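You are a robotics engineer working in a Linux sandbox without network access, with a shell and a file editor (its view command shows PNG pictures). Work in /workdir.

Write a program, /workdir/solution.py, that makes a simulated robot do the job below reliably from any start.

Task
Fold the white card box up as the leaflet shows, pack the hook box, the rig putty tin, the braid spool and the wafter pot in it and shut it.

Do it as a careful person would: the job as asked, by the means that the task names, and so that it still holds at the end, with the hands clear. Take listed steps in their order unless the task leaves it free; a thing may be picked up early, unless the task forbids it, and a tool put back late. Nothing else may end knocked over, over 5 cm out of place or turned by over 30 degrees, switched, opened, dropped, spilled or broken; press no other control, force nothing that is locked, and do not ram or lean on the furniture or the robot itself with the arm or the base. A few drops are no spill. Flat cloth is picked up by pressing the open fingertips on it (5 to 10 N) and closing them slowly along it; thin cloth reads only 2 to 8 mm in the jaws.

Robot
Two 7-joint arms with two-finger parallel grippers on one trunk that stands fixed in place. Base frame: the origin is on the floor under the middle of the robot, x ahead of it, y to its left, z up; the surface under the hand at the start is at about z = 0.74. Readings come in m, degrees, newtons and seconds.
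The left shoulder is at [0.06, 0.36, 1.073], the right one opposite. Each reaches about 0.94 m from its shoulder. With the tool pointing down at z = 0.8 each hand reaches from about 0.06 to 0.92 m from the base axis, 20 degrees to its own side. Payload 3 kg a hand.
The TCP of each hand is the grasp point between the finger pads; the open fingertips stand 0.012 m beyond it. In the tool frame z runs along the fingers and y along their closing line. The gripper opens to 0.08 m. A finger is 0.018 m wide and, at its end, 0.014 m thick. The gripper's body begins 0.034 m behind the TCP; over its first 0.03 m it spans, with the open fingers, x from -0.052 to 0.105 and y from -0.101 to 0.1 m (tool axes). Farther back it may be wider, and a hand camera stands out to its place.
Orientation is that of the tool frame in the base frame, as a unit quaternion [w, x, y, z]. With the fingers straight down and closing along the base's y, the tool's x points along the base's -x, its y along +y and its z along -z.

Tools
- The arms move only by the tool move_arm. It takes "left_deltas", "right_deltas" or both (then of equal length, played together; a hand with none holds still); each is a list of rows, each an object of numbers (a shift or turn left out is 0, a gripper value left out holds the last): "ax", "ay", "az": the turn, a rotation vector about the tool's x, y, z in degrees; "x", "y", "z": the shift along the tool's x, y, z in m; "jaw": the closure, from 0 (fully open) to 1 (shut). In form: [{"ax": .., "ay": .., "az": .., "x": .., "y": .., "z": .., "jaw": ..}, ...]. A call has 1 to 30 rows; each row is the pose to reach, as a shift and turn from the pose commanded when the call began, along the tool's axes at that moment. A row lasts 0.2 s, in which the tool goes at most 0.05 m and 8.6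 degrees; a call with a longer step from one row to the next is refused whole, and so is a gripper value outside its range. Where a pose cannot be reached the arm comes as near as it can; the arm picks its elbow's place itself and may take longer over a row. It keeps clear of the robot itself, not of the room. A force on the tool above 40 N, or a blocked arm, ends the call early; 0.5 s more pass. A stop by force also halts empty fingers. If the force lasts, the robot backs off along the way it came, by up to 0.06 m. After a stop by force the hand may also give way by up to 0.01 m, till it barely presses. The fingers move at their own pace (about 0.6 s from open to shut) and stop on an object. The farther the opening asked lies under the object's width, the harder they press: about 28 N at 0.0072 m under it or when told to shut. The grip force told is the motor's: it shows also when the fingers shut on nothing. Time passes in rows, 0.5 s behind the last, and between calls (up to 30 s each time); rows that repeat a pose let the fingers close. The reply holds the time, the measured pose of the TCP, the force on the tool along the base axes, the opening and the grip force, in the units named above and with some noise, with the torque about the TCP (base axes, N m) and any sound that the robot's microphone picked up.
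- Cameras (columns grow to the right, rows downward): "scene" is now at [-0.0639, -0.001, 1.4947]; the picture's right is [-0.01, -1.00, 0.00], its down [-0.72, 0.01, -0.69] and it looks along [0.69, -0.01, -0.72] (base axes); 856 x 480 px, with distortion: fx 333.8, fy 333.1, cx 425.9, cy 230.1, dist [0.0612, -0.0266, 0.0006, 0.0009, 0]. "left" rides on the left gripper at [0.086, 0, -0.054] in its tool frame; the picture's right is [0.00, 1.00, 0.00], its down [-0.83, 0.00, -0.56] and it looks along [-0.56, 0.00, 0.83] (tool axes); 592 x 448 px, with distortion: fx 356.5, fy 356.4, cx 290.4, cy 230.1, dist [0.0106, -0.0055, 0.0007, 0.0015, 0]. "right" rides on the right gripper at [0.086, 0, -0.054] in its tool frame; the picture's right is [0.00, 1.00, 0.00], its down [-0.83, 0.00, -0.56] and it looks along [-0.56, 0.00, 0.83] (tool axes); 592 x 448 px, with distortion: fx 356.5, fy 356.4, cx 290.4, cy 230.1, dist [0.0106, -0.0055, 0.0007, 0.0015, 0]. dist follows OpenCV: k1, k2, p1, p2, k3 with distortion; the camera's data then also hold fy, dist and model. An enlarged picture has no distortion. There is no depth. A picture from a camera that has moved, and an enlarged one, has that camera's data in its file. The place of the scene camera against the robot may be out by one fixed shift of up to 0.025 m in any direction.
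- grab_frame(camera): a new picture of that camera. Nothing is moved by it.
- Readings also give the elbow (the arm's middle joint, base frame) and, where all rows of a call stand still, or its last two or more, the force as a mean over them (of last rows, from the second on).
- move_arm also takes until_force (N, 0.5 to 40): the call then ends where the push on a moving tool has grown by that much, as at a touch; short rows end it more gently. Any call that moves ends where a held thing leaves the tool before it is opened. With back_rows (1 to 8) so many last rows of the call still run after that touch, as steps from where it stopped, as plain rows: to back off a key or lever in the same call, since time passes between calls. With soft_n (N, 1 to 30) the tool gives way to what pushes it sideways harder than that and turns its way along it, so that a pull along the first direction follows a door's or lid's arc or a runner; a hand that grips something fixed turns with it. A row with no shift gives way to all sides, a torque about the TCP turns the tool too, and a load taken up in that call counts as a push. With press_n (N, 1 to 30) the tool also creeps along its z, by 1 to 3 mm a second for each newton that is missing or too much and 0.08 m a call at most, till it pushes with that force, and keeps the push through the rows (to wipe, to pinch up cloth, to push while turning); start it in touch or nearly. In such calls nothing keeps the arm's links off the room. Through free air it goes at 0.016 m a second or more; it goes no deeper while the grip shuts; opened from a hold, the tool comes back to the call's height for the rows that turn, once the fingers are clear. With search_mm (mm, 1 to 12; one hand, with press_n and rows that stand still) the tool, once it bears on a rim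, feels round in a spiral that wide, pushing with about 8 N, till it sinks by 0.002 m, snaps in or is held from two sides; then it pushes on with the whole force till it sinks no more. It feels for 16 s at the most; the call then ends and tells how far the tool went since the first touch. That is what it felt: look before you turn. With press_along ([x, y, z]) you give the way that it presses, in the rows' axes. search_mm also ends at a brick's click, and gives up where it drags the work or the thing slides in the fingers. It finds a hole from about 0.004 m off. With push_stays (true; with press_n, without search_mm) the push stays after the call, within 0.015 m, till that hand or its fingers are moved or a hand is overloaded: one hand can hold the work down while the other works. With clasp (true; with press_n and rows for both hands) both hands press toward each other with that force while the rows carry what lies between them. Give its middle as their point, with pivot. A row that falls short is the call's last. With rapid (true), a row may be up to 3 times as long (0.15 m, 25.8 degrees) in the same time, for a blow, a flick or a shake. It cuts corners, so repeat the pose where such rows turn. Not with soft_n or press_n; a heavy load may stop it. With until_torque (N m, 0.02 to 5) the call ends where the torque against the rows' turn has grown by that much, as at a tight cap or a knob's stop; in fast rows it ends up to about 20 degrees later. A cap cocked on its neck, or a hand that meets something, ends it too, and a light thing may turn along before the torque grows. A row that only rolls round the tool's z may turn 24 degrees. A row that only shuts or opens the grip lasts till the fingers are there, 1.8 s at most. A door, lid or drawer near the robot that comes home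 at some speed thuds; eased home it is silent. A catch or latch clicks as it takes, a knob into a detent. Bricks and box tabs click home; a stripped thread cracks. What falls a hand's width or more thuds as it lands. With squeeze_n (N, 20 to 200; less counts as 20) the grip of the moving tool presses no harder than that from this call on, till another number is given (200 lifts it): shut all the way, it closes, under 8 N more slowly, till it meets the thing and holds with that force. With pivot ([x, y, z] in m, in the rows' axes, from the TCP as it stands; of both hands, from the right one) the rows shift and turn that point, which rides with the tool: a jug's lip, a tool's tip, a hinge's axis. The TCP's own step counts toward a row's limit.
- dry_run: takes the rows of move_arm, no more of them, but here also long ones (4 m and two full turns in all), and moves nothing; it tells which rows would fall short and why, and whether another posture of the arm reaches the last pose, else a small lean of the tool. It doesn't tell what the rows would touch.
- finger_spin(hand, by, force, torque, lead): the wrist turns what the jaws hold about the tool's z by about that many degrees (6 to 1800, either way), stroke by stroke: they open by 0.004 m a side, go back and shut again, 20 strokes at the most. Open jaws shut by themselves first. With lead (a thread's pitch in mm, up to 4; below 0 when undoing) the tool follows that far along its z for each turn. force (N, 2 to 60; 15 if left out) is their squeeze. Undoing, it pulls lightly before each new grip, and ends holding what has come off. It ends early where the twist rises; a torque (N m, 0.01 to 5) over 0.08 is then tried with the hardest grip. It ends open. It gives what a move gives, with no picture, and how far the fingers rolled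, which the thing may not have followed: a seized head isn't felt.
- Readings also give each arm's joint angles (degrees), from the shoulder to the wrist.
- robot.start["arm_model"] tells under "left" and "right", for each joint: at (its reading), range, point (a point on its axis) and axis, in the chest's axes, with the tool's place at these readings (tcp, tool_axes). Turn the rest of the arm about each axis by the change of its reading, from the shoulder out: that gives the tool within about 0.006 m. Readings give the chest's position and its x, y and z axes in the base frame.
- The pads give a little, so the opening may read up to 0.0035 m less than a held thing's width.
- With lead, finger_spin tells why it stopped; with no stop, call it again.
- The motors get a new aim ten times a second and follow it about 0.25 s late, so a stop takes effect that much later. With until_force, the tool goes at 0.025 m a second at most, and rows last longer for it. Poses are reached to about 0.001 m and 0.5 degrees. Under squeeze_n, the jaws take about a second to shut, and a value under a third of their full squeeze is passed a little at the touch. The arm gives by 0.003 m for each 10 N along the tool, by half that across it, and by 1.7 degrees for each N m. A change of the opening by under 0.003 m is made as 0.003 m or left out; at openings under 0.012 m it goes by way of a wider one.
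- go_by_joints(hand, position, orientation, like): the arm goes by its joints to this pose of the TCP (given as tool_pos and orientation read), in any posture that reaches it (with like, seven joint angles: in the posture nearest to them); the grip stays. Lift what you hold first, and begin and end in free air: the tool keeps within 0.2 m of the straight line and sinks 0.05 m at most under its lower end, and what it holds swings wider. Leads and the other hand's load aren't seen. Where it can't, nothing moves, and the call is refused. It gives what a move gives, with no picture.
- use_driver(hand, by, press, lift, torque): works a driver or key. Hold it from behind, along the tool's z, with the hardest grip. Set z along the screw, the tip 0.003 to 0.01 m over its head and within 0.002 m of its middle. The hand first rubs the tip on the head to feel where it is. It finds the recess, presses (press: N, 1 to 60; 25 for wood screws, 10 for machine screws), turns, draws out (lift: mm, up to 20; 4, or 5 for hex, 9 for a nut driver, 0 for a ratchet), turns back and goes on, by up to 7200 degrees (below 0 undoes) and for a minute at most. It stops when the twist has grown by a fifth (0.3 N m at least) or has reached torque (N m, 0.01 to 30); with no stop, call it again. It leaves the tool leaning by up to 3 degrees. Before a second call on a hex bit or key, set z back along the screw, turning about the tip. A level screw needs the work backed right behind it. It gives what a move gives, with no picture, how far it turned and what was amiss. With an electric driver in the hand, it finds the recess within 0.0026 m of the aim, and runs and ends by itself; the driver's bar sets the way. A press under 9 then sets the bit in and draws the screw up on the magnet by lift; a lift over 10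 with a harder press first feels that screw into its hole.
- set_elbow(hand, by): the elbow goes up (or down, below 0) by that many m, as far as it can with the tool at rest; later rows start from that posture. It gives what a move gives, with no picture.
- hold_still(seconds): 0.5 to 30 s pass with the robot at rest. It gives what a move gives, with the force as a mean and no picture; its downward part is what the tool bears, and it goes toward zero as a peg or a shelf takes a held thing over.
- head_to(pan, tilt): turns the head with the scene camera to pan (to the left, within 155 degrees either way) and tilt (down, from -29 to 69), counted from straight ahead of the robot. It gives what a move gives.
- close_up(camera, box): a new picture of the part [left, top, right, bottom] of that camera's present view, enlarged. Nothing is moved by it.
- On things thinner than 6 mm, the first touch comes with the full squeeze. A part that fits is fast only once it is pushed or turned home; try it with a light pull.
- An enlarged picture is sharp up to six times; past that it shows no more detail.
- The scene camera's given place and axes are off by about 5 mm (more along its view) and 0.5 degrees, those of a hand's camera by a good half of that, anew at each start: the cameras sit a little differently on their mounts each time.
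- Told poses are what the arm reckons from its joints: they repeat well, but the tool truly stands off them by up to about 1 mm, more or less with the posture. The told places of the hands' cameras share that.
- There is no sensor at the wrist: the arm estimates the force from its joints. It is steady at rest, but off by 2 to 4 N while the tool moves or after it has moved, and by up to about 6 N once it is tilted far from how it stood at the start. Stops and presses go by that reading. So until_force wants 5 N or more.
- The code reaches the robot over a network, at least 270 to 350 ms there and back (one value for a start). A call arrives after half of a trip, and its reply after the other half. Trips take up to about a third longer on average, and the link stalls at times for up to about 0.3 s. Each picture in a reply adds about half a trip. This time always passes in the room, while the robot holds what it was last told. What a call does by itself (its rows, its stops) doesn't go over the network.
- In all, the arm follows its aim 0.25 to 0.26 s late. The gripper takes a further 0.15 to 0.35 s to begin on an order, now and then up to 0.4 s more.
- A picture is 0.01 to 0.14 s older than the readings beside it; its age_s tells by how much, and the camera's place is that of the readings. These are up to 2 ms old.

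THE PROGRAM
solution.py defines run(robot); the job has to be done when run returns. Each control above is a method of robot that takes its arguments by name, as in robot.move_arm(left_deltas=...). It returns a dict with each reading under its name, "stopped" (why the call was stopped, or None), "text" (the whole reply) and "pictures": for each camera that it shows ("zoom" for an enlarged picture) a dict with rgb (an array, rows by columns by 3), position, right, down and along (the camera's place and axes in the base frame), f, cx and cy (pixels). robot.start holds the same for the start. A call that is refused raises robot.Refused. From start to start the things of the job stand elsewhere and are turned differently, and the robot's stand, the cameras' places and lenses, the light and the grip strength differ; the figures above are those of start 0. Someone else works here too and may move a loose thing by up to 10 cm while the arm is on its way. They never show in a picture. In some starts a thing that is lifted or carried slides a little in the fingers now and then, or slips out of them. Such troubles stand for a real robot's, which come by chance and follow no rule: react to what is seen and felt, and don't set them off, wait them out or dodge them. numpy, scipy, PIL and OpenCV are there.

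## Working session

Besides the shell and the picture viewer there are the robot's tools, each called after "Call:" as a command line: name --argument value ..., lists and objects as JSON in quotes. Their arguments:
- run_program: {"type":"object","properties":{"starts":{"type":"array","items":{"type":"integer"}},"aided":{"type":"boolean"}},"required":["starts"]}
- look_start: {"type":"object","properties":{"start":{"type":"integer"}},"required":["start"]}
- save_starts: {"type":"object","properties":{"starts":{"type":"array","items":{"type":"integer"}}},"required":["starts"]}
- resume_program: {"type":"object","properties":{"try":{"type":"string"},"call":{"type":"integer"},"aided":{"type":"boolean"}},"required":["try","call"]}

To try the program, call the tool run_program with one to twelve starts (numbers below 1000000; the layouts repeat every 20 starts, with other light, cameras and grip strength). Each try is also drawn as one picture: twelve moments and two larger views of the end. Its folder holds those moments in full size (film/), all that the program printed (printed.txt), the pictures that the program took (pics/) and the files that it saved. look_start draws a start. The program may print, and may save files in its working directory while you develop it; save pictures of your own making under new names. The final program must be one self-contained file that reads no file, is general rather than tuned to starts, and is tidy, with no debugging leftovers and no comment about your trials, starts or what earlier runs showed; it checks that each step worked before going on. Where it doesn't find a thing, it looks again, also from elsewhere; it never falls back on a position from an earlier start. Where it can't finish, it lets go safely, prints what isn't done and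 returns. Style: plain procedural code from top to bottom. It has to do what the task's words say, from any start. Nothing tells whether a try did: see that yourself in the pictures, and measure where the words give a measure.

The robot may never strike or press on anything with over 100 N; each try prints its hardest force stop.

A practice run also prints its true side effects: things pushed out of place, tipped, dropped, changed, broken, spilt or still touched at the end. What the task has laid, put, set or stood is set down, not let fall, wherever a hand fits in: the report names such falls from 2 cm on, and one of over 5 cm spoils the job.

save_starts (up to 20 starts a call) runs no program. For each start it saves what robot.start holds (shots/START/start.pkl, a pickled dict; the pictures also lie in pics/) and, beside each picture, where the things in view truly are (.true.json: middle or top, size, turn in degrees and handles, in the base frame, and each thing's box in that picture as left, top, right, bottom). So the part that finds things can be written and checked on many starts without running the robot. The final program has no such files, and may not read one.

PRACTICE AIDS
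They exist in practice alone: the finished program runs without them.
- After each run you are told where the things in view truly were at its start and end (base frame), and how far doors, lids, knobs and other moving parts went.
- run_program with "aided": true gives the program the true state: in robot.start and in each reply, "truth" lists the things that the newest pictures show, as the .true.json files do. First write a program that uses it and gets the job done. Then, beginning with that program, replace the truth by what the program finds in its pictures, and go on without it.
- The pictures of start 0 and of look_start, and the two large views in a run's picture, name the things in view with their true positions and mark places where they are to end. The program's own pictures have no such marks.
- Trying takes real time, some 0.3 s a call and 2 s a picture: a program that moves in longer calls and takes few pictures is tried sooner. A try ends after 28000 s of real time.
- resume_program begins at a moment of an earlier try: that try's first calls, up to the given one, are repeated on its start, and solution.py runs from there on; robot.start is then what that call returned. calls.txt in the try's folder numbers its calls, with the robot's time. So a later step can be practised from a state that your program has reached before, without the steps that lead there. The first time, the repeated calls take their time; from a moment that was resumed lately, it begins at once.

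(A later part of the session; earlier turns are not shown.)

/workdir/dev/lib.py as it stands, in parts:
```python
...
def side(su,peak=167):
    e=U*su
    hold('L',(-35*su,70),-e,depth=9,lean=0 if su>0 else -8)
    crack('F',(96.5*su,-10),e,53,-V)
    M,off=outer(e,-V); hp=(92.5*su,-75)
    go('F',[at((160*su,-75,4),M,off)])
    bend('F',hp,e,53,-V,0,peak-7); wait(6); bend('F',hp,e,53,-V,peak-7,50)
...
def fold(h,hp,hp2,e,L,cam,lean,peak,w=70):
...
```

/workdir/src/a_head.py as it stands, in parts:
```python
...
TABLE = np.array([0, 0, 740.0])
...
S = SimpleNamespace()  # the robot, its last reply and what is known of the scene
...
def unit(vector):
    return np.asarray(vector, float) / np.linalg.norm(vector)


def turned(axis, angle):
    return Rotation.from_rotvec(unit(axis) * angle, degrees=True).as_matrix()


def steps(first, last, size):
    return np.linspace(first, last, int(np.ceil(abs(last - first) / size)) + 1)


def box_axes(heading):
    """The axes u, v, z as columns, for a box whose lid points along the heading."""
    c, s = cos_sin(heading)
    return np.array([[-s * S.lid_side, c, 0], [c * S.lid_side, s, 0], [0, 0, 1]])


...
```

Call:
run_program --starts '[27,32,33,49,50]' --aided true

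```text
start 27: the program ran to its end; ended at 47 s after 26 calls; force stops 0; side effects: none; picture: runs/063_start27/film.png
truly, at the start (base frame, m): white card box middle [0.71, -0.056, 0.741], turned 175.0 degrees; hook box middle [0.894, -0.478, 0.749], turned -29.0 degrees; white card box inside top [0.71, -0.057, 0.743], turned 175.0 degrees; rig putty tin middle [0.696, -0.529, 0.749], turned -94.0 degrees; braid spool middle [0.693, 0.208, 0.749], turned 33.0 degrees; wafter pot middle [0.696, 0.353, 0.753], turned -48.0 degrees; white card box right lid wing middle [0.579, -0.281, 0.741], turned to 0.0 degrees (shut 90.0, open 0.0); white card box right front ear middle [0.596, 0.071, 0.741], turned to -0.0 degrees (shut 90.0, open 0.0); white card box right back ear middle [0.578, -0.163, 0.741], turned to 0.0 degrees (shut 90.0, open 0.0); white card box inner wall middle [0.724, 0.121, 0.741], turned to -0.0 degrees (shut 90.0, open 0.0); white card box wall top middle [0.722, 0.092, 0.741], turned to -0.0 degrees (shut 90.0, open 0.0); white card box front wall middle [0.719, 0.062, 0.741], turned to -0.0 degrees (shut 90.0, open 0.0); white card box right side middle [0.587, -0.046, 0.741], turned to 0.0 degrees (shut 90.0, open 0.0); white card box lid middle [0.691, -0.286, 0.741], turned to 0.0 degrees (shut 90.0, open 0.0); white card box lid flap middle [0.683, -0.394, 0.741], turned to 0.0 degrees (shut 90.0, open 0.0); white card box back wall middle [0.7, -0.174, 0.741], turned to -0.0 degrees (shut 90.0, open 0.0)
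truly, at the end (base frame, m): white card box middle [0.71, -0.056, 0.741], turned 175.0 degrees; hook box middle [0.894, -0.478, 0.749], turned -29.0 degrees; white card box inside top [0.71, -0.057, 0.743], turned 175.0 degrees; braid spool middle [0.693, 0.208, 0.749], turned 33.0 degrees; wafter pot middle [0.696, 0.353, 0.753], turned -48.0 degrees; white card box right lid wing middle [0.579, -0.281, 0.741], turned to 0.0 degrees (shut 90.0, open 0.0); white card box lid flap middle [0.683, -0.394, 0.741], turned to 0.0 degrees (shut 90.0, open 0.0); white card box lid middle [0.691, -0.286, 0.741], turned to 0.0 degrees (shut 90.0, open 0.0); white card box right back ear middle [0.578, -0.163, 0.741], turned to 0.0 degrees (shut 90.0, open 0.0); white card box back wall middle [0.7, -0.174, 0.741], turned to -0.0 degrees (shut 90.0, open 0.0); white card box right front ear middle [0.596, 0.071, 0.741], turned to -0.0 degrees (shut 90.0, open 0.0); white card box left lid wing middle [0.804, -0.299, 0.741], turned to 0.0 degrees (shut 90.0, open 0.0); white card box right side middle [0.587, -0.046, 0.741], turned to 0.0 degrees (shut 90.0, open 0.0); white card box inner wall middle [0.724, 0.121, 0.741], turned to -0.0 degrees (shut 90.0, open 0.0); white card box wall top middle [0.722, 0.092, 0.741], turned to -0.0 degrees (shut 90.0, open 0.0); white card box left back ear middle [0.823, -0.183, 0.741], turned to 0.0 degrees (shut 90.0, open 0.0)
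truly, parts that move: white card box right lid wing turns from 90 (shut) to 0 (open) degrees: 0 at the start, 0 to 0 on the way, 0 at the end; white card box right front ear turns from 90 (shut) to 0 (open) degrees: -0 at the start, -0 to -0 on the way, -0 at the end; white card box right back ear turns from 90 (shut) to 0 (open) degrees: 0 at the start, 0 to 0 on the way, 0 at the end; white card box inner wall turns from 90 (shut) to 0 (open) degrees: -0 at the start, -0 to -0 on the way, -0 at the end; white card box wall top turns from 90 (shut) to 0 (open) degrees: -0 at the start, -0 to -0 on the way, -0 at the end; white card box front wall turns from 90 (shut) to 0 (open) degrees: -0 at the start, -0 to -0 on the way, -0 at the end; white card box right side turns from 90 (shut) to 0 (open) degrees: 0 at the start, 0 to 0 on the way, 0 at the end; white card box lid turns from 90 (shut) to 0 (open) degrees: 0 at the start, 0 to 0 on the way, 0 at the end
{'position': array([-0.0638, -0.    ,  1.495 ]), 'right': array([-4.e-04, -1.e+00,  0.e+00]), 'down': array([-7.199e-01,  3.000e-04, -6.941e-01]), 'along': array([ 6.941e-01, -3.000e-04, -7.199e-01]), 'f': 382.2, 'cx': 425.9, 'cy': 230.1, 'fy': 381.4, 'dist': array([ 0.0612, -0.0266,  0.0006,  0.0009,  0.    ]), 'model': 'radial', 'age_s': 0.041}

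start 32: the program ran to its end; ended at 51 s after 29 calls; force stops 0; side effects: none; picture: runs/063_start32/film.png
truly, at the start (base frame, m): white card box middle [0.58, -0.074, 0.741], turned 20.0 degrees; hook box middle [0.708, -0.48, 0.749], turned 38.0 degrees; white card box inside top [0.58, -0.072, 0.743], turned 20.0 degrees; rig putty tin middle [0.682, -0.371, 0.749], turned -154.0 degrees; braid spool middle [0.609, 0.371, 0.749], turned 72.0 degrees; wafter pot middle [0.678, 0.254, 0.753], turned -179.0 degrees; white card box left front ear middle [0.506, -0.227, 0.741], turned to -0.0 degrees (shut 90.0, open 0.0); white card box right lid wing middle [0.605, 0.185, 0.741], turned to 0.0 degrees (shut 90.0, open 0.0); white card box right back ear middle [0.655, 0.079, 0.741], turned to 0.0 degrees (shut 90.0, open 0.0); white card box lid middle [0.5, 0.143, 0.741], turned to 0.0 degrees (shut 90.0, open 0.0); white card box left side middle [0.465, -0.117, 0.741], turned to 0.0 degrees (shut 90.0, open 0.0); white card box back wall middle [0.539, 0.037, 0.741], turned to -0.0 degrees (shut 90.0, open 0.0); white card box lid flap middle [0.462, 0.245, 0.741], turned to 0.0 degrees (shut 90.0, open 0.0); white card box wall top middle [0.632, -0.213, 0.741], turned to -0.0 degrees (shut 90.0, open 0.0); white card box inner wall middle [0.642, -0.241, 0.741], turned to -0.0 degrees (shut 90.0, open 0.0); white card box front wall middle [0.622, -0.185, 0.741], turned to -0.0 degrees (shut 90.0, open 0.0)
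truly, at the end (base frame, m): white card box middle [0.58, -0.074, 0.741], turned 20.0 degrees; white card box inside top [0.58, -0.072, 0.743], turned 20.0 degrees; rig putty tin middle [0.682, -0.371, 0.749], turned -154.0 degrees; braid spool middle [0.609, 0.371, 0.749], turned 72.0 degrees; wafter pot middle [0.678, 0.254, 0.753], turned -179.0 degrees; white card box lid flap middle [0.462, 0.245, 0.741], turned to 0.0 degrees (shut 90.0, open 0.0); white card box left front ear middle [0.506, -0.227, 0.741], turned to -0.0 degrees (shut 90.0, open 0.0); white card box inner wall middle [0.642, -0.241, 0.741], turned to -0.0 degrees (shut 90.0, open 0.0); white card box wall top middle [0.632, -0.213, 0.741], turned to -0.0 degrees (shut 90.0, open 0.0); white card box right lid wing middle [0.605, 0.185, 0.741], turned to 0.0 degrees (shut 90.0, open 0.0); white card box front wall middle [0.622, -0.185, 0.741], turned to -0.0 degrees (shut 90.0, open 0.0); white card box lid middle [0.5, 0.143, 0.741], turned to 0.0 degrees (shut 90.0, open 0.0); white card box left side middle [0.465, -0.117, 0.741], turned to 0.0 degrees (shut 90.0, open 0.0); white card box left lid wing middle [0.393, 0.107, 0.741], turned to 0.0 degrees (shut 90.0, open 0.0); white card box right back ear middle [0.655, 0.079, 0.741], turned to 0.0 degrees (shut 90.0, open 0.0); white card box right front ear middle [0.737, -0.142, 0.741], turned to -0.0 degrees (shut 90.0, open 0.0)
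truly, parts that move: white card box left front ear turns from 90 (shut) to 0 (open) degrees: -0 at the start, -0 to -0 on the way, -0 at the end; white card box right lid wing turns from 90 (shut) to 0 (open) degrees: 0 at the start, 0 to 0 on the way, 0 at the end; white card box right back ear turns from 90 (shut) to 0 (open) degrees: 0 at the start, 0 to 0 on the way, 0 at the end; white card box lid turns from 90 (shut) to 0 (open) degrees: 0 at the start, 0 to 0 on the way, 0 at the end; white card box left side turns from 90 (shut) to 0 (open) degrees: 0 at the start, 0 to 0 on the way, 0 at the end; white card box back wall turns from 90 (shut) to 0 (open) degrees: -0 at the start, -0 to -0 on the way, -0 at the end; white card box lid flap turns from 90 (shut) to 0 (open) degrees: 0 at the start, 0 to 0 on the way, 0 at the end; white card box wall top turns from 90 (shut) to 0 (open) degrees: -0 at the start, -0 to -0 on the way, -0 at the end
{'position': array([-6.3600e-02,  1.0000e-04,  1.4951e+00]), 'right': array([ 9.e-04, -1.e+00,  0.e+00]), 'down': array([-7.192e-01, -7.000e-04, -6.948e-01]), 'along': array([ 6.948e-01,  6.000e-04, -7.192e-01]), 'f': 365.0, 'cx': 425.9, 'cy': 230.1, 'fy': 364.3, 'dist': array([ 0.0612, -0.0266,  0.0006,  0.0009,  0.    ]), 'model': 'radial', 'age_s': 0.119}

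start 33: the program ran to its end; ended at 51 s after 30 calls; force stops 0; side effects: none; picture: runs/063_start33/film.png
truly, at the start (base frame, m): white card box middle [0.563, -0.065, 0.741], turned -156.0 degrees; hook box middle [0.464, -0.297, 0.749], turned 154.0 degrees; white card box inside top [0.563, -0.066, 0.743], turned -156.0 degrees; rig putty tin middle [0.821, -0.458, 0.749], turned -109.0 degrees; braid spool middle [0.735, 0.207, 0.749], turned 156.0 degrees; wafter pot middle [0.579, 0.294, 0.753], turned 160.0 degrees; white card box left front ear middle [0.627, 0.093, 0.741], turned to -0.0 degrees (shut 90.0, open 0.0); white card box inner wall middle [0.49, 0.097, 0.741], turned to -0.0 degrees (shut 90.0, open 0.0); white card box wall top middle [0.502, 0.071, 0.741], turned to -0.0 degrees (shut 90.0, open 0.0); white card box right back ear middle [0.498, -0.222, 0.741], turned to 0.0 degrees (shut 90.0, open 0.0); white card box front wall middle [0.514, 0.043, 0.741], turned to -0.0 degrees (shut 90.0, open 0.0); white card box left side middle [0.675, -0.015, 0.741], turned to 0.0 degrees (shut 90.0, open 0.0); white card box right side middle [0.45, -0.115, 0.741], turned to 0.0 degrees (shut 90.0, open 0.0); white card box right lid wing middle [0.555, -0.325, 0.741], turned to 0.0 degrees (shut 90.0, open 0.0); white card box back wall middle [0.611, -0.173, 0.741], turned to -0.0 degrees (shut 90.0, open 0.0); white card box lid middle [0.657, -0.276, 0.741], turned to 0.0 degrees (shut 90.0, open 0.0)
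truly, at the end (base frame, m): white card box middle [0.563, -0.065, 0.741], turned -156.0 degrees; hook box middle [0.464, -0.297, 0.749], turned 154.0 degrees; white card box inside top [0.563, -0.066, 0.743], turned -156.0 degrees; rig putty tin middle [0.821, -0.458, 0.749], turned -109.0 degrees; braid spool middle [0.735, 0.207, 0.749], turned 156.0 degrees; wafter pot middle [0.579, 0.294, 0.753], turned 160.0 degrees; white card box right lid wing middle [0.555, -0.325, 0.741], turned to 0.0 degrees (shut 90.0, open 0.0); white card box right back ear middle [0.498, -0.222, 0.741], turned to 0.0 degrees (shut 90.0, open 0.0); white card box lid middle [0.657, -0.276, 0.741], turned to 0.0 degrees (shut 90.0, open 0.0); white card box lid flap middle [0.701, -0.375, 0.741], turned to 0.0 degrees (shut 90.0, open 0.0); white card box back wall middle [0.611, -0.173, 0.741], turned to -0.0 degrees (shut 90.0, open 0.0); white card box right side middle [0.45, -0.115, 0.741], turned to 0.0 degrees (shut 90.0, open 0.0); white card box inner wall middle [0.49, 0.097, 0.741], turned to -0.0 degrees (shut 90.0, open 0.0); white card box wall top middle [0.502, 0.071, 0.741], turned to -0.0 degrees (shut 90.0, open 0.0); white card box left lid wing middle [0.761, -0.233, 0.741], turned to 0.0 degrees (shut 90.0, open 0.0); white card box left front ear middle [0.627, 0.093, 0.741], turned to -0.0 degrees (shut 90.0, open 0.0)
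truly, parts that move: white card box left front ear turns from 90 (shut) to 0 (open) degrees: -0 at the start, -0 to -0 on the way, -0 at the end; white card box inner wall turns from 90 (shut) to 0 (open) degrees: -0 at the start, -0 to -0 on the way, -0 at the end; white card box wall top turns from 90 (shut) to 0 (open) degrees: -0 at the start, -0 to -0 on the way, -0 at the end; white card box right back ear turns from 90 (shut) to 0 (open) degrees: 0 at the start, 0 to 0 on the way, 0 at the end; white card box front wall turns from 90 (shut) to 0 (open) degrees: -0 at the start, -0 to -0 on the way, -0 at the end; white card box left side turns from 90 (shut) to 0 (open) degrees: 0 at the start, 0 to 0 on the way, 0 at the end; white card box right side turns from 90 (shut) to 0 (open) degrees: 0 at the start, 0 to 0 on the way, 0 at the end; white card box right lid wing turns from 90 (shut) to 0 (open) degrees: 0 at the start, 0 to 0 on the way, 0 at the end
{'position': array([-6.3600e-02,  1.0000e-04,  1.4952e+00]), 'right': array([ 0.0011, -1.    ,  0.    ]), 'down': array([-0.7184, -0.0008, -0.6957]), 'along': array([ 0.6957,  0.0008, -0.7184]), 'f': 358.2, 'cx': 425.9, 'cy': 230.1, 'fy': 357.5, 'dist': array([ 0.0612, -0.0266,  0.0006,  0.0009,  0.    ]), 'model': 'radial', 'age_s': 0.032}

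start 49: the program ran to its end; ended at 54 s after 30 calls; force stops 0; side effects: none; picture: runs/063_start49/film.png
truly, at the start (base frame, m): white card box middle [0.596, -0.036, 0.741], turned 151.0 degrees; hook box middle [0.716, -0.547, 0.749], turned 22.0 degrees; white card box inside top [0.595, -0.037, 0.743], turned 151.0 degrees; rig putty tin middle [0.512, -0.583, 0.749], turned 49.0 degrees; braid spool middle [0.791, 0.28, 0.749], turned -81.0 degrees; wafter pot middle [0.511, 0.22, 0.753], turned -55.0 degrees; white card box inner wall middle [0.683, 0.119, 0.741], turned to -0.0 degrees (shut 90.0, open 0.0); white card box wall top middle [0.669, 0.094, 0.741], turned to -0.0 degrees (shut 90.0, open 0.0); white card box front wall middle [0.654, 0.068, 0.741], turned to -0.0 degrees (shut 90.0, open 0.0); white card box lid flap middle [0.43, -0.332, 0.741], turned to 0.0 degrees (shut 90.0, open 0.0); white card box right front ear middle [0.546, 0.127, 0.741], turned to -0.0 degrees (shut 90.0, open 0.0); white card box left lid wing middle [0.58, -0.296, 0.741], turned to 0.0 degrees (shut 90.0, open 0.0); white card box lid middle [0.483, -0.237, 0.741], turned to -0.0 degrees (shut 90.0, open 0.0); white card box left front ear middle [0.761, 0.007, 0.741], turned to -0.0 degrees (shut 90.0, open 0.0); white card box right side middle [0.489, 0.025, 0.741], turned to 0.0 degrees (shut 90.0, open 0.0); white card box left back ear middle [0.646, -0.198, 0.741], turned to 0.0 degrees (shut 90.0, open 0.0)
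truly, at the end (base frame, m): white card box middle [0.596, -0.036, 0.741], turned 151.0 degrees; white card box inside top [0.595, -0.037, 0.743], turned 151.0 degrees; rig putty tin middle [0.512, -0.583, 0.749], turned 49.0 degrees; braid spool middle [0.791, 0.28, 0.749], turned -81.0 degrees; wafter pot middle [0.511, 0.22, 0.753], turned -55.0 degrees; white card box lid flap middle [0.43, -0.332, 0.741], turned to 0.0 degrees (shut 90.0, open 0.0); white card box left lid wing middle [0.58, -0.296, 0.741], turned to 0.0 degrees (shut 90.0, open 0.0); white card box lid middle [0.483, -0.237, 0.741], turned to -0.0 degrees (shut 90.0, open 0.0); white card box right lid wing middle [0.383, -0.185, 0.741], turned to 0.0 degrees (shut 90.0, open 0.0); white card box left back ear middle [0.646, -0.198, 0.741], turned to 0.0 degrees (shut 90.0, open 0.0); white card box back wall middle [0.539, -0.139, 0.741], turned to -0.0 degrees (shut 90.0, open 0.0); white card box right front ear middle [0.546, 0.127, 0.741], turned to -0.0 degrees (shut 90.0, open 0.0); white card box right back ear middle [0.432, -0.078, 0.741], turned to 0.0 degrees (shut 90.0, open 0.0); white card box inner wall middle [0.683, 0.119, 0.741], turned to -0.0 degrees (shut 90.0, open 0.0); white card box wall top middle [0.669, 0.094, 0.741], turned to -0.0 degrees (shut 90.0, open 0.0); white card box front wall middle [0.654, 0.068, 0.741], turned to -0.0 degrees (shut 90.0, open 0.0)
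truly, parts that move: white card box inner wall turns from 90 (shut) to 0 (open) degrees: -0 at the start, -0 to -0 on the way, -0 at the end; white card box wall top turns from 90 (shut) to 0 (open) degrees: -0 at the start, -0 to -0 on the way, -0 at the end; white card box front wall turns from 90 (shut) to 0 (open) degrees: -0 at the start, -0 to -0 on the way, -0 at the end; white card box lid flap turns from 90 (shut) to 0 (open) degrees: 0 at the start, 0 to 0 on the way, 0 at the end; white card box right front ear turns from 90 (shut) to 0 (open) degrees: -0 at the start, -0 to -0 on the way, -0 at the end; white card box left lid wing turns from 90 (shut) to 0 (open) degrees: 0 at the start, 0 to 0 on the way, 0 at the end; white card box lid turns from 90 (shut) to 0 (open) degrees: -0 at the start, -0 to -0 on the way, -0 at the end; white card box left front ear turns from 90 (shut) to 0 (open) degrees: -0 at the start, -0 to -0 on the way, -0 at the end
{'position': array([-6.3700e-02,  1.0000e-04,  1.4951e+00]), 'right': array([ 0.0015, -1.    ,  0.    ]), 'down': array([-0.7195, -0.001 , -0.6944]), 'along': array([ 0.6944,  0.001 , -0.7195]), 'f': 354.2, 'cx': 425.9, 'cy': 230.1, 'fy': 353.5, 'dist': array([ 0.0612, -0.0266,  0.0006,  0.0009,  0.    ]), 'model': 'radial', 'age_s': 0.085}

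start 50: the program ran to its end; ended at 59 s after 30 calls; force stops 0; side effects: none; picture: runs/063_start50/film.png
truly, at the start (base frame, m): white card box middle [0.558, -0.105, 0.741], turned -177.0 degrees; hook box middle [0.434, -0.446, 0.749], turned -9.0 degrees; white card box inside top [0.558, -0.107, 0.743], turned -177.0 degrees; rig putty tin middle [0.701, -0.541, 0.749], turned -156.0 degrees; braid spool middle [0.478, 0.182, 0.749], turned -112.0 degrees; wafter pot middle [0.736, 0.302, 0.753], turned -78.0 degrees; white card box lid flap middle [0.577, -0.444, 0.741], turned to 0.0 degrees (shut 90.0, open 0.0); white card box lid middle [0.571, -0.336, 0.741], turned to 0.0 degrees (shut 90.0, open 0.0); white card box right lid wing middle [0.459, -0.346, 0.741], turned to 0.0 degrees (shut 90.0, open 0.0); white card box inner wall middle [0.547, 0.072, 0.741], turned to 0.0 degrees (shut 90.0, open 0.0); white card box wall top middle [0.549, 0.043, 0.741], turned to -0.0 degrees (shut 90.0, open 0.0); white card box front wall middle [0.551, 0.013, 0.741], turned to -0.0 degrees (shut 90.0, open 0.0); white card box left lid wing middle [0.684, -0.333, 0.741], turned to 0.0 degrees (shut 90.0, open 0.0); white card box right front ear middle [0.428, 0.005, 0.741], turned to -0.0 degrees (shut 90.0, open 0.0); white card box back wall middle [0.565, -0.223, 0.741], turned to -0.0 degrees (shut 90.0, open 0.0); white card box right back ear middle [0.442, -0.23, 0.741], turned to 0.0 degrees (shut 90.0, open 0.0)
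truly, at the end (base frame, m): white card box middle [0.558, -0.105, 0.741], turned -177.0 degrees; hook box middle [0.434, -0.446, 0.749], turned -9.0 degrees; white card box inside top [0.558, -0.107, 0.743], turned -177.0 degrees; rig putty tin middle [0.701, -0.541, 0.749], turned -156.0 degrees; braid spool middle [0.478, 0.182, 0.749], turned -112.0 degrees; wafter pot middle [0.736, 0.302, 0.753], turned -78.0 degrees; white card box right lid wing middle [0.459, -0.346, 0.741], turned to 0.0 degrees (shut 90.0, open 0.0); white card box lid middle [0.571, -0.336, 0.741], turned to 0.0 degrees (shut 90.0, open 0.0); white card box lid flap middle [0.577, -0.444, 0.741], turned to 0.0 degrees (shut 90.0, open 0.0); white card box right back ear middle [0.442, -0.23, 0.741], turned to 0.0 degrees (shut 90.0, open 0.0); white card box back wall middle [0.565, -0.223, 0.741], turned to -0.0 degrees (shut 90.0, open 0.0); white card box left lid wing middle [0.684, -0.333, 0.741], turned to 0.0 degrees (shut 90.0, open 0.0); white card box left back ear middle [0.687, -0.215, 0.741], turned to 0.0 degrees (shut 90.0, open 0.0); white card box right side middle [0.435, -0.112, 0.741], turned to 0.0 degrees (shut 90.0, open 0.0); white card box inner wall middle [0.547, 0.072, 0.741], turned to 0.0 degrees (shut 90.0, open 0.0); white card box left side middle [0.681, -0.098, 0.741], turned to 0.0 degrees (shut 90.0, open 0.0)
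truly, parts that move: white card box lid flap turns from 90 (shut) to 0 (open) degrees: 0 at the start, 0 to 0 on the way, 0 at the end; white card box lid turns from 90 (shut) to 0 (open) degrees: 0 at the start, 0 to 0 on the way, 0 at the end; white card box right lid wing turns from 90 (shut) to 0 (open) degrees: 0 at the start, 0 to 0 on the way, 0 at the end; white card box inner wall turns from 90 (shut) to 0 (open) degrees: 0 at the start, 0 to 0 on the way, 0 at the end; white card box wall top turns from 90 (shut) to 0 (open) degrees: -0 at the start, -0 to -0 on the way, -0 at the end; white card box front wall turns from 90 (shut) to 0 (open) degrees: -0 at the start, -0 to -0 on the way, -0 at the end; white card box left lid wing turns from 90 (shut) to 0 (open) degrees: 0 at the start, 0 to 0 on the way, 0 at the end; white card box right front ear turns from 90 (shut) to 0 (open) degrees: -0 at the start, -0 to -0 on the way, -0 at the end
{'position': array([-0.0638, -0.    ,  1.495 ]), 'right': array([-4.e-04, -1.e+00,  0.e+00]), 'down': array([-7.199e-01,  3.000e-04, -6.941e-01]), 'along': array([ 6.941e-01, -3.000e-04, -7.199e-01]), 'f': 382.4, 'cx': 425.9, 'cy': 230.1, 'fy': 381.6, 'dist': array([ 0.0612, -0.0266,  0.0006,  0.0009,  0.    ]), 'model': 'radial', 'age_s': 0.082}
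```

```bash
cd /workdir/src && cat > c_model.py <<'EOF'
# ---------------------------------------------------------------- the box's shape
# Paired panels are named (part, 1) on the robot's side and (part, -1) on the far side.

def both_halves(half):
    return half + [(-u, v) for u, v in reversed(half)]


def blank():
    """Each panel's parent, hinge point, outward direction and outline in the flat blank."""
    panels = {
        'base': (None, (0, 0), V, both_halves([(96.5, -91.5), (96.5, 91.5)])),
        'front': ('base', (0, -91.5), -V, both_halves([(97.7, -91.5), (97.7, -144.5)])),
        'top': ('front', (0, -144.5), -V, both_halves([(97.7, -144.5), (97.7, -151.4)])),
        'inner': ('top', (0, -151.4), -V, both_halves([(93.5, -151.4), (91, -203.5)])),
        'back': ('base', (0, 91.5), V, both_halves([(97.7, 91.5), (97.7, 144.6)])),
        'lid': ('back', (0, 144.6), V, both_halves([(92.5, 144.6), (92.5, 317.5)])),
        'flap': ('lid', (0, 317.5), V, both_halves([(88, 317.5), (76.5, 362.5)])),
    }
    for s in (1, -1):
        ear = [(99, 88.2), (147.5, 88.2), (147.5, 127.5), (137.5, 147.5), (99, 147.5)]
        pairs = {
            'side': ('base', (96.5 * s, 0), U * s, [(96.5, -88.2), (149.5, -88.2), (149.5, 88.2), (96.5, 88.2)]),
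            'front ear': (('side', s), (0, -88.2), -V, [(u, -v) for u, v in ear]),
            'back ear': (('side', s), (0, 88.2), V, ear),
            'wing': ('lid', (91.9 * s, 0), U * s, [(91.9, 150), (103, 152), (111, 158), (120, 168), (129, 182),
                                                   (138, 200), (138, 294), (91.9, 311)]),
            'tab': ('inner', (0, -203.5), -V, [(35, -203.5), (68, -203.5), (66, -206.5), (37, -206.5)]),
            'slot': ('base', (0, 0), V, [(34.5, -87.5), (71, -87.5), (71, -83), (34.5, -83)]),
        }
        for part, (parent, hinge, outward, outline) in pairs.items():
            panels[part, s] = (parent, hinge, outward, [(u * s, v) for u, v in outline])
    return panels


def solid(name, panels):
    """A panel as bounding planes (normal, offset, white or not) and as points along its rims."""
    outline = np.array([(u, v, 0) for u, v in panels[name][3]])
    slot = name[0] == 'slot'
    low, high = (3, 3.05) if slot else (0, 3)
    creases = [(np.append(hinge, 0), outward) for other, (parent, hinge, outward, _) in panels.items()
               if name in (other, parent) and other[0] != 'tab']
    planes, rims = [(*Z, high, not slot), (*-Z, -low, not slot)], []
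    for a, b in zip(outline, np.roll(outline, -1, axis=0)):
        along, length = unit(b - a), np.linalg.norm(b - a)
        normal = np.cross(along, Z) * np.sign(np.cross(along, Z) @ (a - outline.mean(axis=0)))
        creased = any(abs((a - p) @ n) + abs((b - p) @ n) < 2 for p, n in creases)
        planes.append((*normal, normal @ a, creased))
        for distance in np.arange(2 + length % 4 / 2, length - 1, 4):
            rims += [(*(a + along * distance + Z * z), *along) for z in (low, high)]
    return np.array(planes, float), np.array(rims)


PANELS = blank()
SOLIDS = {name: solid(name, PANELS) for name in PANELS}


def frames():
    """For each panel the turn and shift that take it from the flat blank to where it is now."""
    result = {None: (box_axes(S.place[2]), np.append(S.place[:2], 0))}
    for name, (parent, hinge, outward, _) in PANELS.items():
        axes, origin = result[parent]
        pivot, turn = np.append(hinge, 1.5), turned(np.cross(outward, Z), S.fold[name])
        result[name] = (axes @ turn, origin + axes @ (pivot - turn @ pivot))
    return result


def rim_points(names):
    """Points and directions along the rims of these panels, in table coordinates."""
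    placed = frames()
    points = [SOLIDS[name][1][:, :3] @ placed[name][0].T + placed[name][1] for name in names]
    directions = [SOLIDS[name][1][:, 3:] @ placed[name][0].T for name in names]
    return np.vstack(points), np.vstack(directions)


EOF
cat > d_see.py <<'EOF'
# ---------------------------------------------------------------- pictures

def as_view(camera, picture):
    """A picture without distortion, with its camera's data and a measure of whiteness."""
    lens = np.array([[picture['f'], 0, picture['cx']],
                     [0, picture.get('fy', picture['f']), picture['cy']], [0, 0, 1]])
    rgb = np.asarray(picture['rgb'], np.float32)
    if 'dist' in picture:
        grid = cv2.initUndistortRectifyMap(lens, np.array(picture['dist']), None, lens, rgb.shape[1::-1], cv2.CV_32F)
        rgb = cv2.remap(rgb, *grid, cv2.INTER_LINEAR, borderMode=cv2.BORDER_REPLICATE)
    log = np.log(cv2.GaussianBlur(rgb, (0, 0), 0.7) + 10)
    return SimpleNamespace(
        camera=camera, lens=lens, position=np.array(picture['position']) * 1000 - TABLE,
        axes=np.array([picture['right'], picture['down'], picture['along']]),
        white=log[..., 2] - 0.5 * log[..., 0], hue=log[..., [0, 2]] - log[..., [1]], light=log[..., 1])


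def grab(camera):
    return as_view(camera, S.robot.grab_frame(camera=camera)['pictures'][camera])


def enlarge(middle, width):
    """An enlarged picture from the scene camera, so wide around a point."""
    x, y = project(S.scene, middle)
    half = width / 2 * S.scene.lens[0, 0] / ((middle - S.scene.position) @ S.scene.axes[2])
    rows, columns = S.scene.white.shape
    box = np.clip([x - half, y - half * 0.56, x + half, y + half * 0.56], 0, [columns, rows] * 2)
    return as_view('scene', S.robot.close_up(camera='scene', box=[int(n) for n in box])['pictures']['zoom'])


def viewpoint(view):
    """The camera's place and axes, corrected by how it really sits on its mount."""
    mount = S.mount[view.camera]
    return (view.position + view.axes.T @ mount[:3],
            Rotation.from_rotvec(mount[3:], degrees=True).as_matrix() @ view.axes)


def project(view, points):
    position, axes = viewpoint(view)
    image = (points - position) @ (view.lens @ axes).T
    return image[..., :2] / np.maximum(image[..., 2:], 1)


def sample(image, pixels):
    pixels = pixels.astype(np.float32)
    return cv2.remap(image, pixels[..., 0], pixels[..., 1], cv2.INTER_LINEAR)


def grid(xs, ys, z=0):
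    return np.stack(np.broadcast_arrays(xs[:, None], ys[None, :], z), axis=-1).astype(float)


def in_view(view, pixels, margin=0):
    return ((pixels > margin) & (pixels < np.array(view.white.shape[::-1]) - 1 - margin)).all(axis=-1)


# ---------------------------------------------------------------- seeing the box

def shows_white(view, pixels):
    """Whether the box, as it is thought to be, shows a white face at these pixels."""
    position, axes = viewpoint(view)
    rays = np.c_[pixels.reshape(-1, 2), np.ones(pixels.size // 2)] @ np.linalg.inv(view.lens @ axes).T
    depth, white, placed = np.full(len(rays), np.inf), np.zeros(len(rays)), frames()
    for name, (planes, _) in SOLIDS.items():
        turn, origin = placed[name]
        normals = planes[:, :3] @ turn.T
        slope = normals @ rays.T + 1e-12
        reach = (planes[:, 3] - normals @ (position - origin))[:, None] / slope
        entries = np.where(slope < 0, reach, -np.inf)
        entry = entries.max(axis=0)
        hit = (entry > 0) & (entry < np.minimum(depth, np.where(slope > 0, reach, np.inf).min(axis=0)))
        depth[hit], white[hit] = entry[hit], planes[entries[:, hit].argmax(axis=0), 4]
    return white.reshape(pixels.shape[:-1])


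def expected_edges(view, names):
    """The rim points that should show as edges: their numbers, pixels and normals toward the white."""
    points, directions = rim_points(names)
    pixels = project(view, points)
    along = project(view, points + directions) - pixels
    across = along[:, ::-1] * [1, -1] / (np.linalg.norm(along, axis=1, keepdims=True) + 1e-9)
    ahead, behind = shows_white(view, np.stack([pixels + 0.4 * across, pixels - 0.4 * across]))
    chosen = np.flatnonzero((ahead != behind) & in_view(view, pixels, 4))
    return chosen, pixels[chosen], (across * (ahead - behind)[:, None])[chosen]


def rise(view, pixels, normals, offsets):
    """How much whiter the picture gets across each edge point, at offsets along its normal."""
    if not len(pixels):
        return np.zeros((0, len(offsets)))
    places = pixels[:, None] + normals[:, None] * offsets[None, :, None]
    return sample(view.white, places + normals[:, None]) - sample(view.white, places - normals[:, None])


def support(view, names):
    """For each expected edge point of these panels, from 0 to 1: how well the picture shows it."""
    _, pixels, normals = expected_edges(view, names)
    return np.clip(rise(view, pixels, normals, np.array([-0.7, 0, 0.7])).max(axis=1) / 0.12 - 0.3, 0, 1)


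def match_edges(view, radius):
    """Pairs the expected edge points with the edges of the picture within the radius."""
    chosen, pixels, normals = expected_edges(view, PANELS)
    offsets = steps(-radius, radius, 0.25)
    strength = rise(view, pixels, normals, offsets)
    best = (strength * (1 - 0.3 * (offsets / radius) ** 2)).argmax(axis=1)
    good = (strength.max(axis=1) > 0.07) & (best > 0) & (best < len(offsets) - 1)
    return chosen[good], (pixels + normals * offsets[best][:, None])[good], normals[good]


def fit(views, hinges=(), cameras=(), radii=(6, 3, 2)):
    """Adjusts the box's place, these hinges and these cameras' mounts to the pictures' edges."""
    def apply(values):
        S.place, angles, mounts = np.split(values, [3, 3 + len(hinges)])
        S.fold.update(zip(hinges, angles))
        S.mount.update(zip(cameras, mounts.reshape(-1, 6)))

    def errors(values):
        apply(values)
        points, _ = rim_points(PANELS)
        gaps = [((project(view, points[chosen]) - pixels) * normals).sum(axis=1)
                for view, (chosen, pixels, normals) in zip(views, matches)]
        return np.concatenate(gaps + [(values - likely) / spread])

    spread = [100] * 3 + [20] * len(hinges)
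    for camera in cameras:
        spread += [30 if camera == 'scene' else 5] * 3 + [0.7] * 3
    for radius in radii:
        start = np.concatenate([S.place, [S.fold[h] for h in hinges], *[S.mount[c] for c in cameras]])
        likely = np.append(start[:3 + len(hinges)], np.zeros(6 * len(cameras)))
        matches = [match_edges(view, radius) for view in views]
        apply(least_squares(errors, start, loss='cauchy', f_scale=radius / 4, max_nfev=12, x_scale='jac').x)


def search(view, turns):
    """Moves the box to where, on the whole table, its outline suits the picture best."""
    def outline(image, limit):
        return np.clip(image - cv2.GaussianBlur(image, (0, 0), 4), -limit, limit)

    cells, around = grid(steps(200, 1010, 3), steps(-750, 750, 3)), steps(-420, 420, 3)
    pixels = project(view, cells)
    seen = cv2.erode(in_view(view, pixels).astype(np.float32), np.ones((17, 17)))
    picture = outline(sample(view.white, pixels), 0.15) * seen
    model = outline(shows_white(view, project(view, grid(around + S.place[0], around + S.place[1]))), 1)
    best = (-np.inf, None)
    for turn in turns:
        spin = cv2.getRotationMatrix2D((len(around) // 2,) * 2, turn, 1)
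        score = cv2.filter2D(picture, -1, cv2.warpAffine(model, spin, model.shape), borderType=cv2.BORDER_CONSTANT)
        if score.max() > best[0]:
            best = (score.max(), [*cells.reshape(-1, 3)[score.argmax(), :2], S.place[2] + turn])
    S.place = np.array(best[1])


EOF
cat > /workdir/dev/off.py <<'EOF'
import json,glob,pickle,time,sys,os
SRC='/workdir/src/'
for f in ('a_head','b_move','c_model','d_see','e_items','f_fold','g_run'):
    if os.path.exists(SRC+f+'.py'): exec(compile(open(SRC+f+'.py').read(),SRC+f+'.py','exec'))
np.set_printoptions(precision=2,suppress=True,linewidth=170)
def load(f,camera=None):
    c=json.load(open(f[:-4]+'.json')); c['rgb']=cv2.imread(f)[:,:,::-1]
    k=f[:-4].split('_')[-1]; v=as_view(camera or ('scene' if k=='zoom' else k),c); v.rgb=c['rgb']; v.file=f; v.raw=c
    if 'dist' in c: v.rgb=cv2.undistort(np.ascontiguousarray(c['rgb']),v.lens,np.array(c['dist']))
    return v
def reset():
    S.fold={n:0. for n in PANELS}; S.mount={c:np.zeros(6) for c in('scene','left','right')}; S.lid_side=-1; S.place=np.array([600.,0,-90])
def draw(v,k=1):
    im=cv2.resize(np.ascontiguousarray(v.rgb[:,:,::-1]),None,fx=k,fy=k,interpolation=cv2.INTER_CUBIC)
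    _,p,n=expected_edges(v,PANELS); s=support(v,PANELS)
    for (x,y),g in zip(p,s): cv2.circle(im,(int(((x+.5)*k-.5)*16),int(((y+.5)*k-.5)*16)),14,(0,255,0) if g>.5 else (0,0,255),-1,cv2.LINE_AA,4)
    return im
def tile(ims,cols,w=None,out='/tmp/m.png'):
    w=w or ims[0].shape[1]; ims=[cv2.resize(i,(w,int(i.shape[0]*w/i.shape[1])),interpolation=cv2.INTER_AREA) for i in ims]
    h=max(i.shape[0] for i in ims); W=np.zeros((h*((len(ims)+cols-1)//cols),w*cols,3),np.uint8)
    for n,i in enumerate(ims): W[n//cols*h:n//cols*h+i.shape[0],n%cols*w:n%cols*w+w]=i if i.ndim==3 else i[...,None]
    cv2.imwrite(out,W)
EOF
cat > /workdir/dev/t1.py <<'EOF'
exec(open('/workdir/dev/off.py').read())
ims=[]
for d in sorted(glob.glob('/workdir/runs/063_*')):
    fs=sorted(glob.glob(d+'/pics/*.png'))[3:]; vs=[load(f) for f in fs]; T=pickle.load(open(d+'/truth.pkl','rb')); b=T['white card box']
    reset(); t=time.time(); wide,close=vs[1:3]; hands=vs[3:7]
    search(wide,[a+k for a in range(-45,46,3) for k in(0,180)]); S.place[2]=(S.place[2]+180)%360-180; S.lid_side=int(np.sign(S.place[2]))
    p0=S.place.copy(); fit([close],radii=(10,5,2)); p1=S.place.copy(); t1=time.time()-t
    search(hands[0],[0]); fit(hands,radii=(12,8)); p2=S.place.copy()
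    fit(hands,cameras=['left','right'],radii=(8,4,2,2)); p3=S.place.copy()
    S.mount['scene'][:3]=close.axes@np.append(p3[:2]-p1[:2],0)
    fit(hands+[close],cameras=['scene','left','right'],radii=(8,4,2,2))
    tr=np.array([b['centre'][0]*1000,b['centre'][1]*1000,(b['yaw']+270)%360-180])
    print(d[-8:],p0-tr,p1-tr,p2-tr,p3-tr,S.place-tr,'t %.1f %.1f'%(t1,time.time()-t))
    print('   ',*[m for m in S.mount.values()],np.array([support(v,PANELS).mean() for v in [close]+hands]))
    pickle.dump((S.place,S.mount,S.lid_side),open(d+'/cal.pkl','wb'))
    if len(ims)<6: ims+=[draw(v) for v in(close,hands[0],hands[3])]
tile(ims,3,640)
EOF
cd /workdir; python3 dev/t1.py
```

```text
_start27 [-21.   5.   2.] [-22.71   4.22   0.81] [ 1.25 -1.05  0.37] [0.89 0.36 0.07] [0.91 0.36 0.08] t 0.8 3.0
    [ -1.79 -15.92   8.89  -0.1   -0.28  -0.5 ] [ 0.54  0.24 -2.41 -0.22 -0.14 -0.56] [ 8.58  0.31 -6.15  0.07  0.48  0.05] [0.99 0.97 0.95 0.97 0.96]
_start32 [ 28. -19.   1.] [ 18.64 -17.97   0.47] [-0.37 -3.68  0.5 ] [0.86 0.06 0.62] [0.86 0.07 0.61] t 0.7 2.4
    [-12.77   7.89  -6.72   0.37   0.37   0.02] [ 0.64 -0.12  3.89  0.16 -0.49 -0.26] [ 3.67  1.64  6.24 -0.21 -0.16  0.1 ] [1.   0.99 0.98 1.   0.98]
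_start33 [21. -4.  0.] [18.79 -1.09 -0.03] [ 1.   -1.71 -0.13] [-0.3  -1.34  0.16] [-0.31 -1.35  0.15] t 0.7 2.2
    [ 3.33 17.12 -1.06 -0.04  0.19  0.21] [-0.13 -4.03  3.75  0.11  0.1  -0.22] [-1.55  2.4   4.94 -0.37 -0.15  0.3 ] [0.99 1.   0.95 0.98 1.  ]
_start49 [ 21. -15.  -1.] [ 17.07 -14.81   0.14] [-0.75  0.69 -0.19] [-0.43 -0.51 -0.06] [-0.42 -0.52 -0.06] t 0.7 2.5
    [-14.5   -1.6  -10.33   0.84   0.01  -0.25] [-1.33  1.46  1.91 -0.06 -0.35  0.59] [ 0.82  0.54 -2.58  0.05  0.18  0.16] [0.99 0.91 0.98 0.98 0.97]
_start50 [-13.   9.   0.] [-13.28   9.39  -0.12] [-1.88 -0.99  0.19] [-0.44 -0.84  0.27] [-0.44 -0.84  0.27] t 0.6 2.3
    [ 8.35 -3.63  9.37 -0.3  -0.07  0.33] [ 0.5   1.39 -1.18  0.01 -0.18  0.09] [ 0.29  1.98  2.85 -0.18  0.22 -0.12] [0.99 0.99 1.   0.95 0.91]
```

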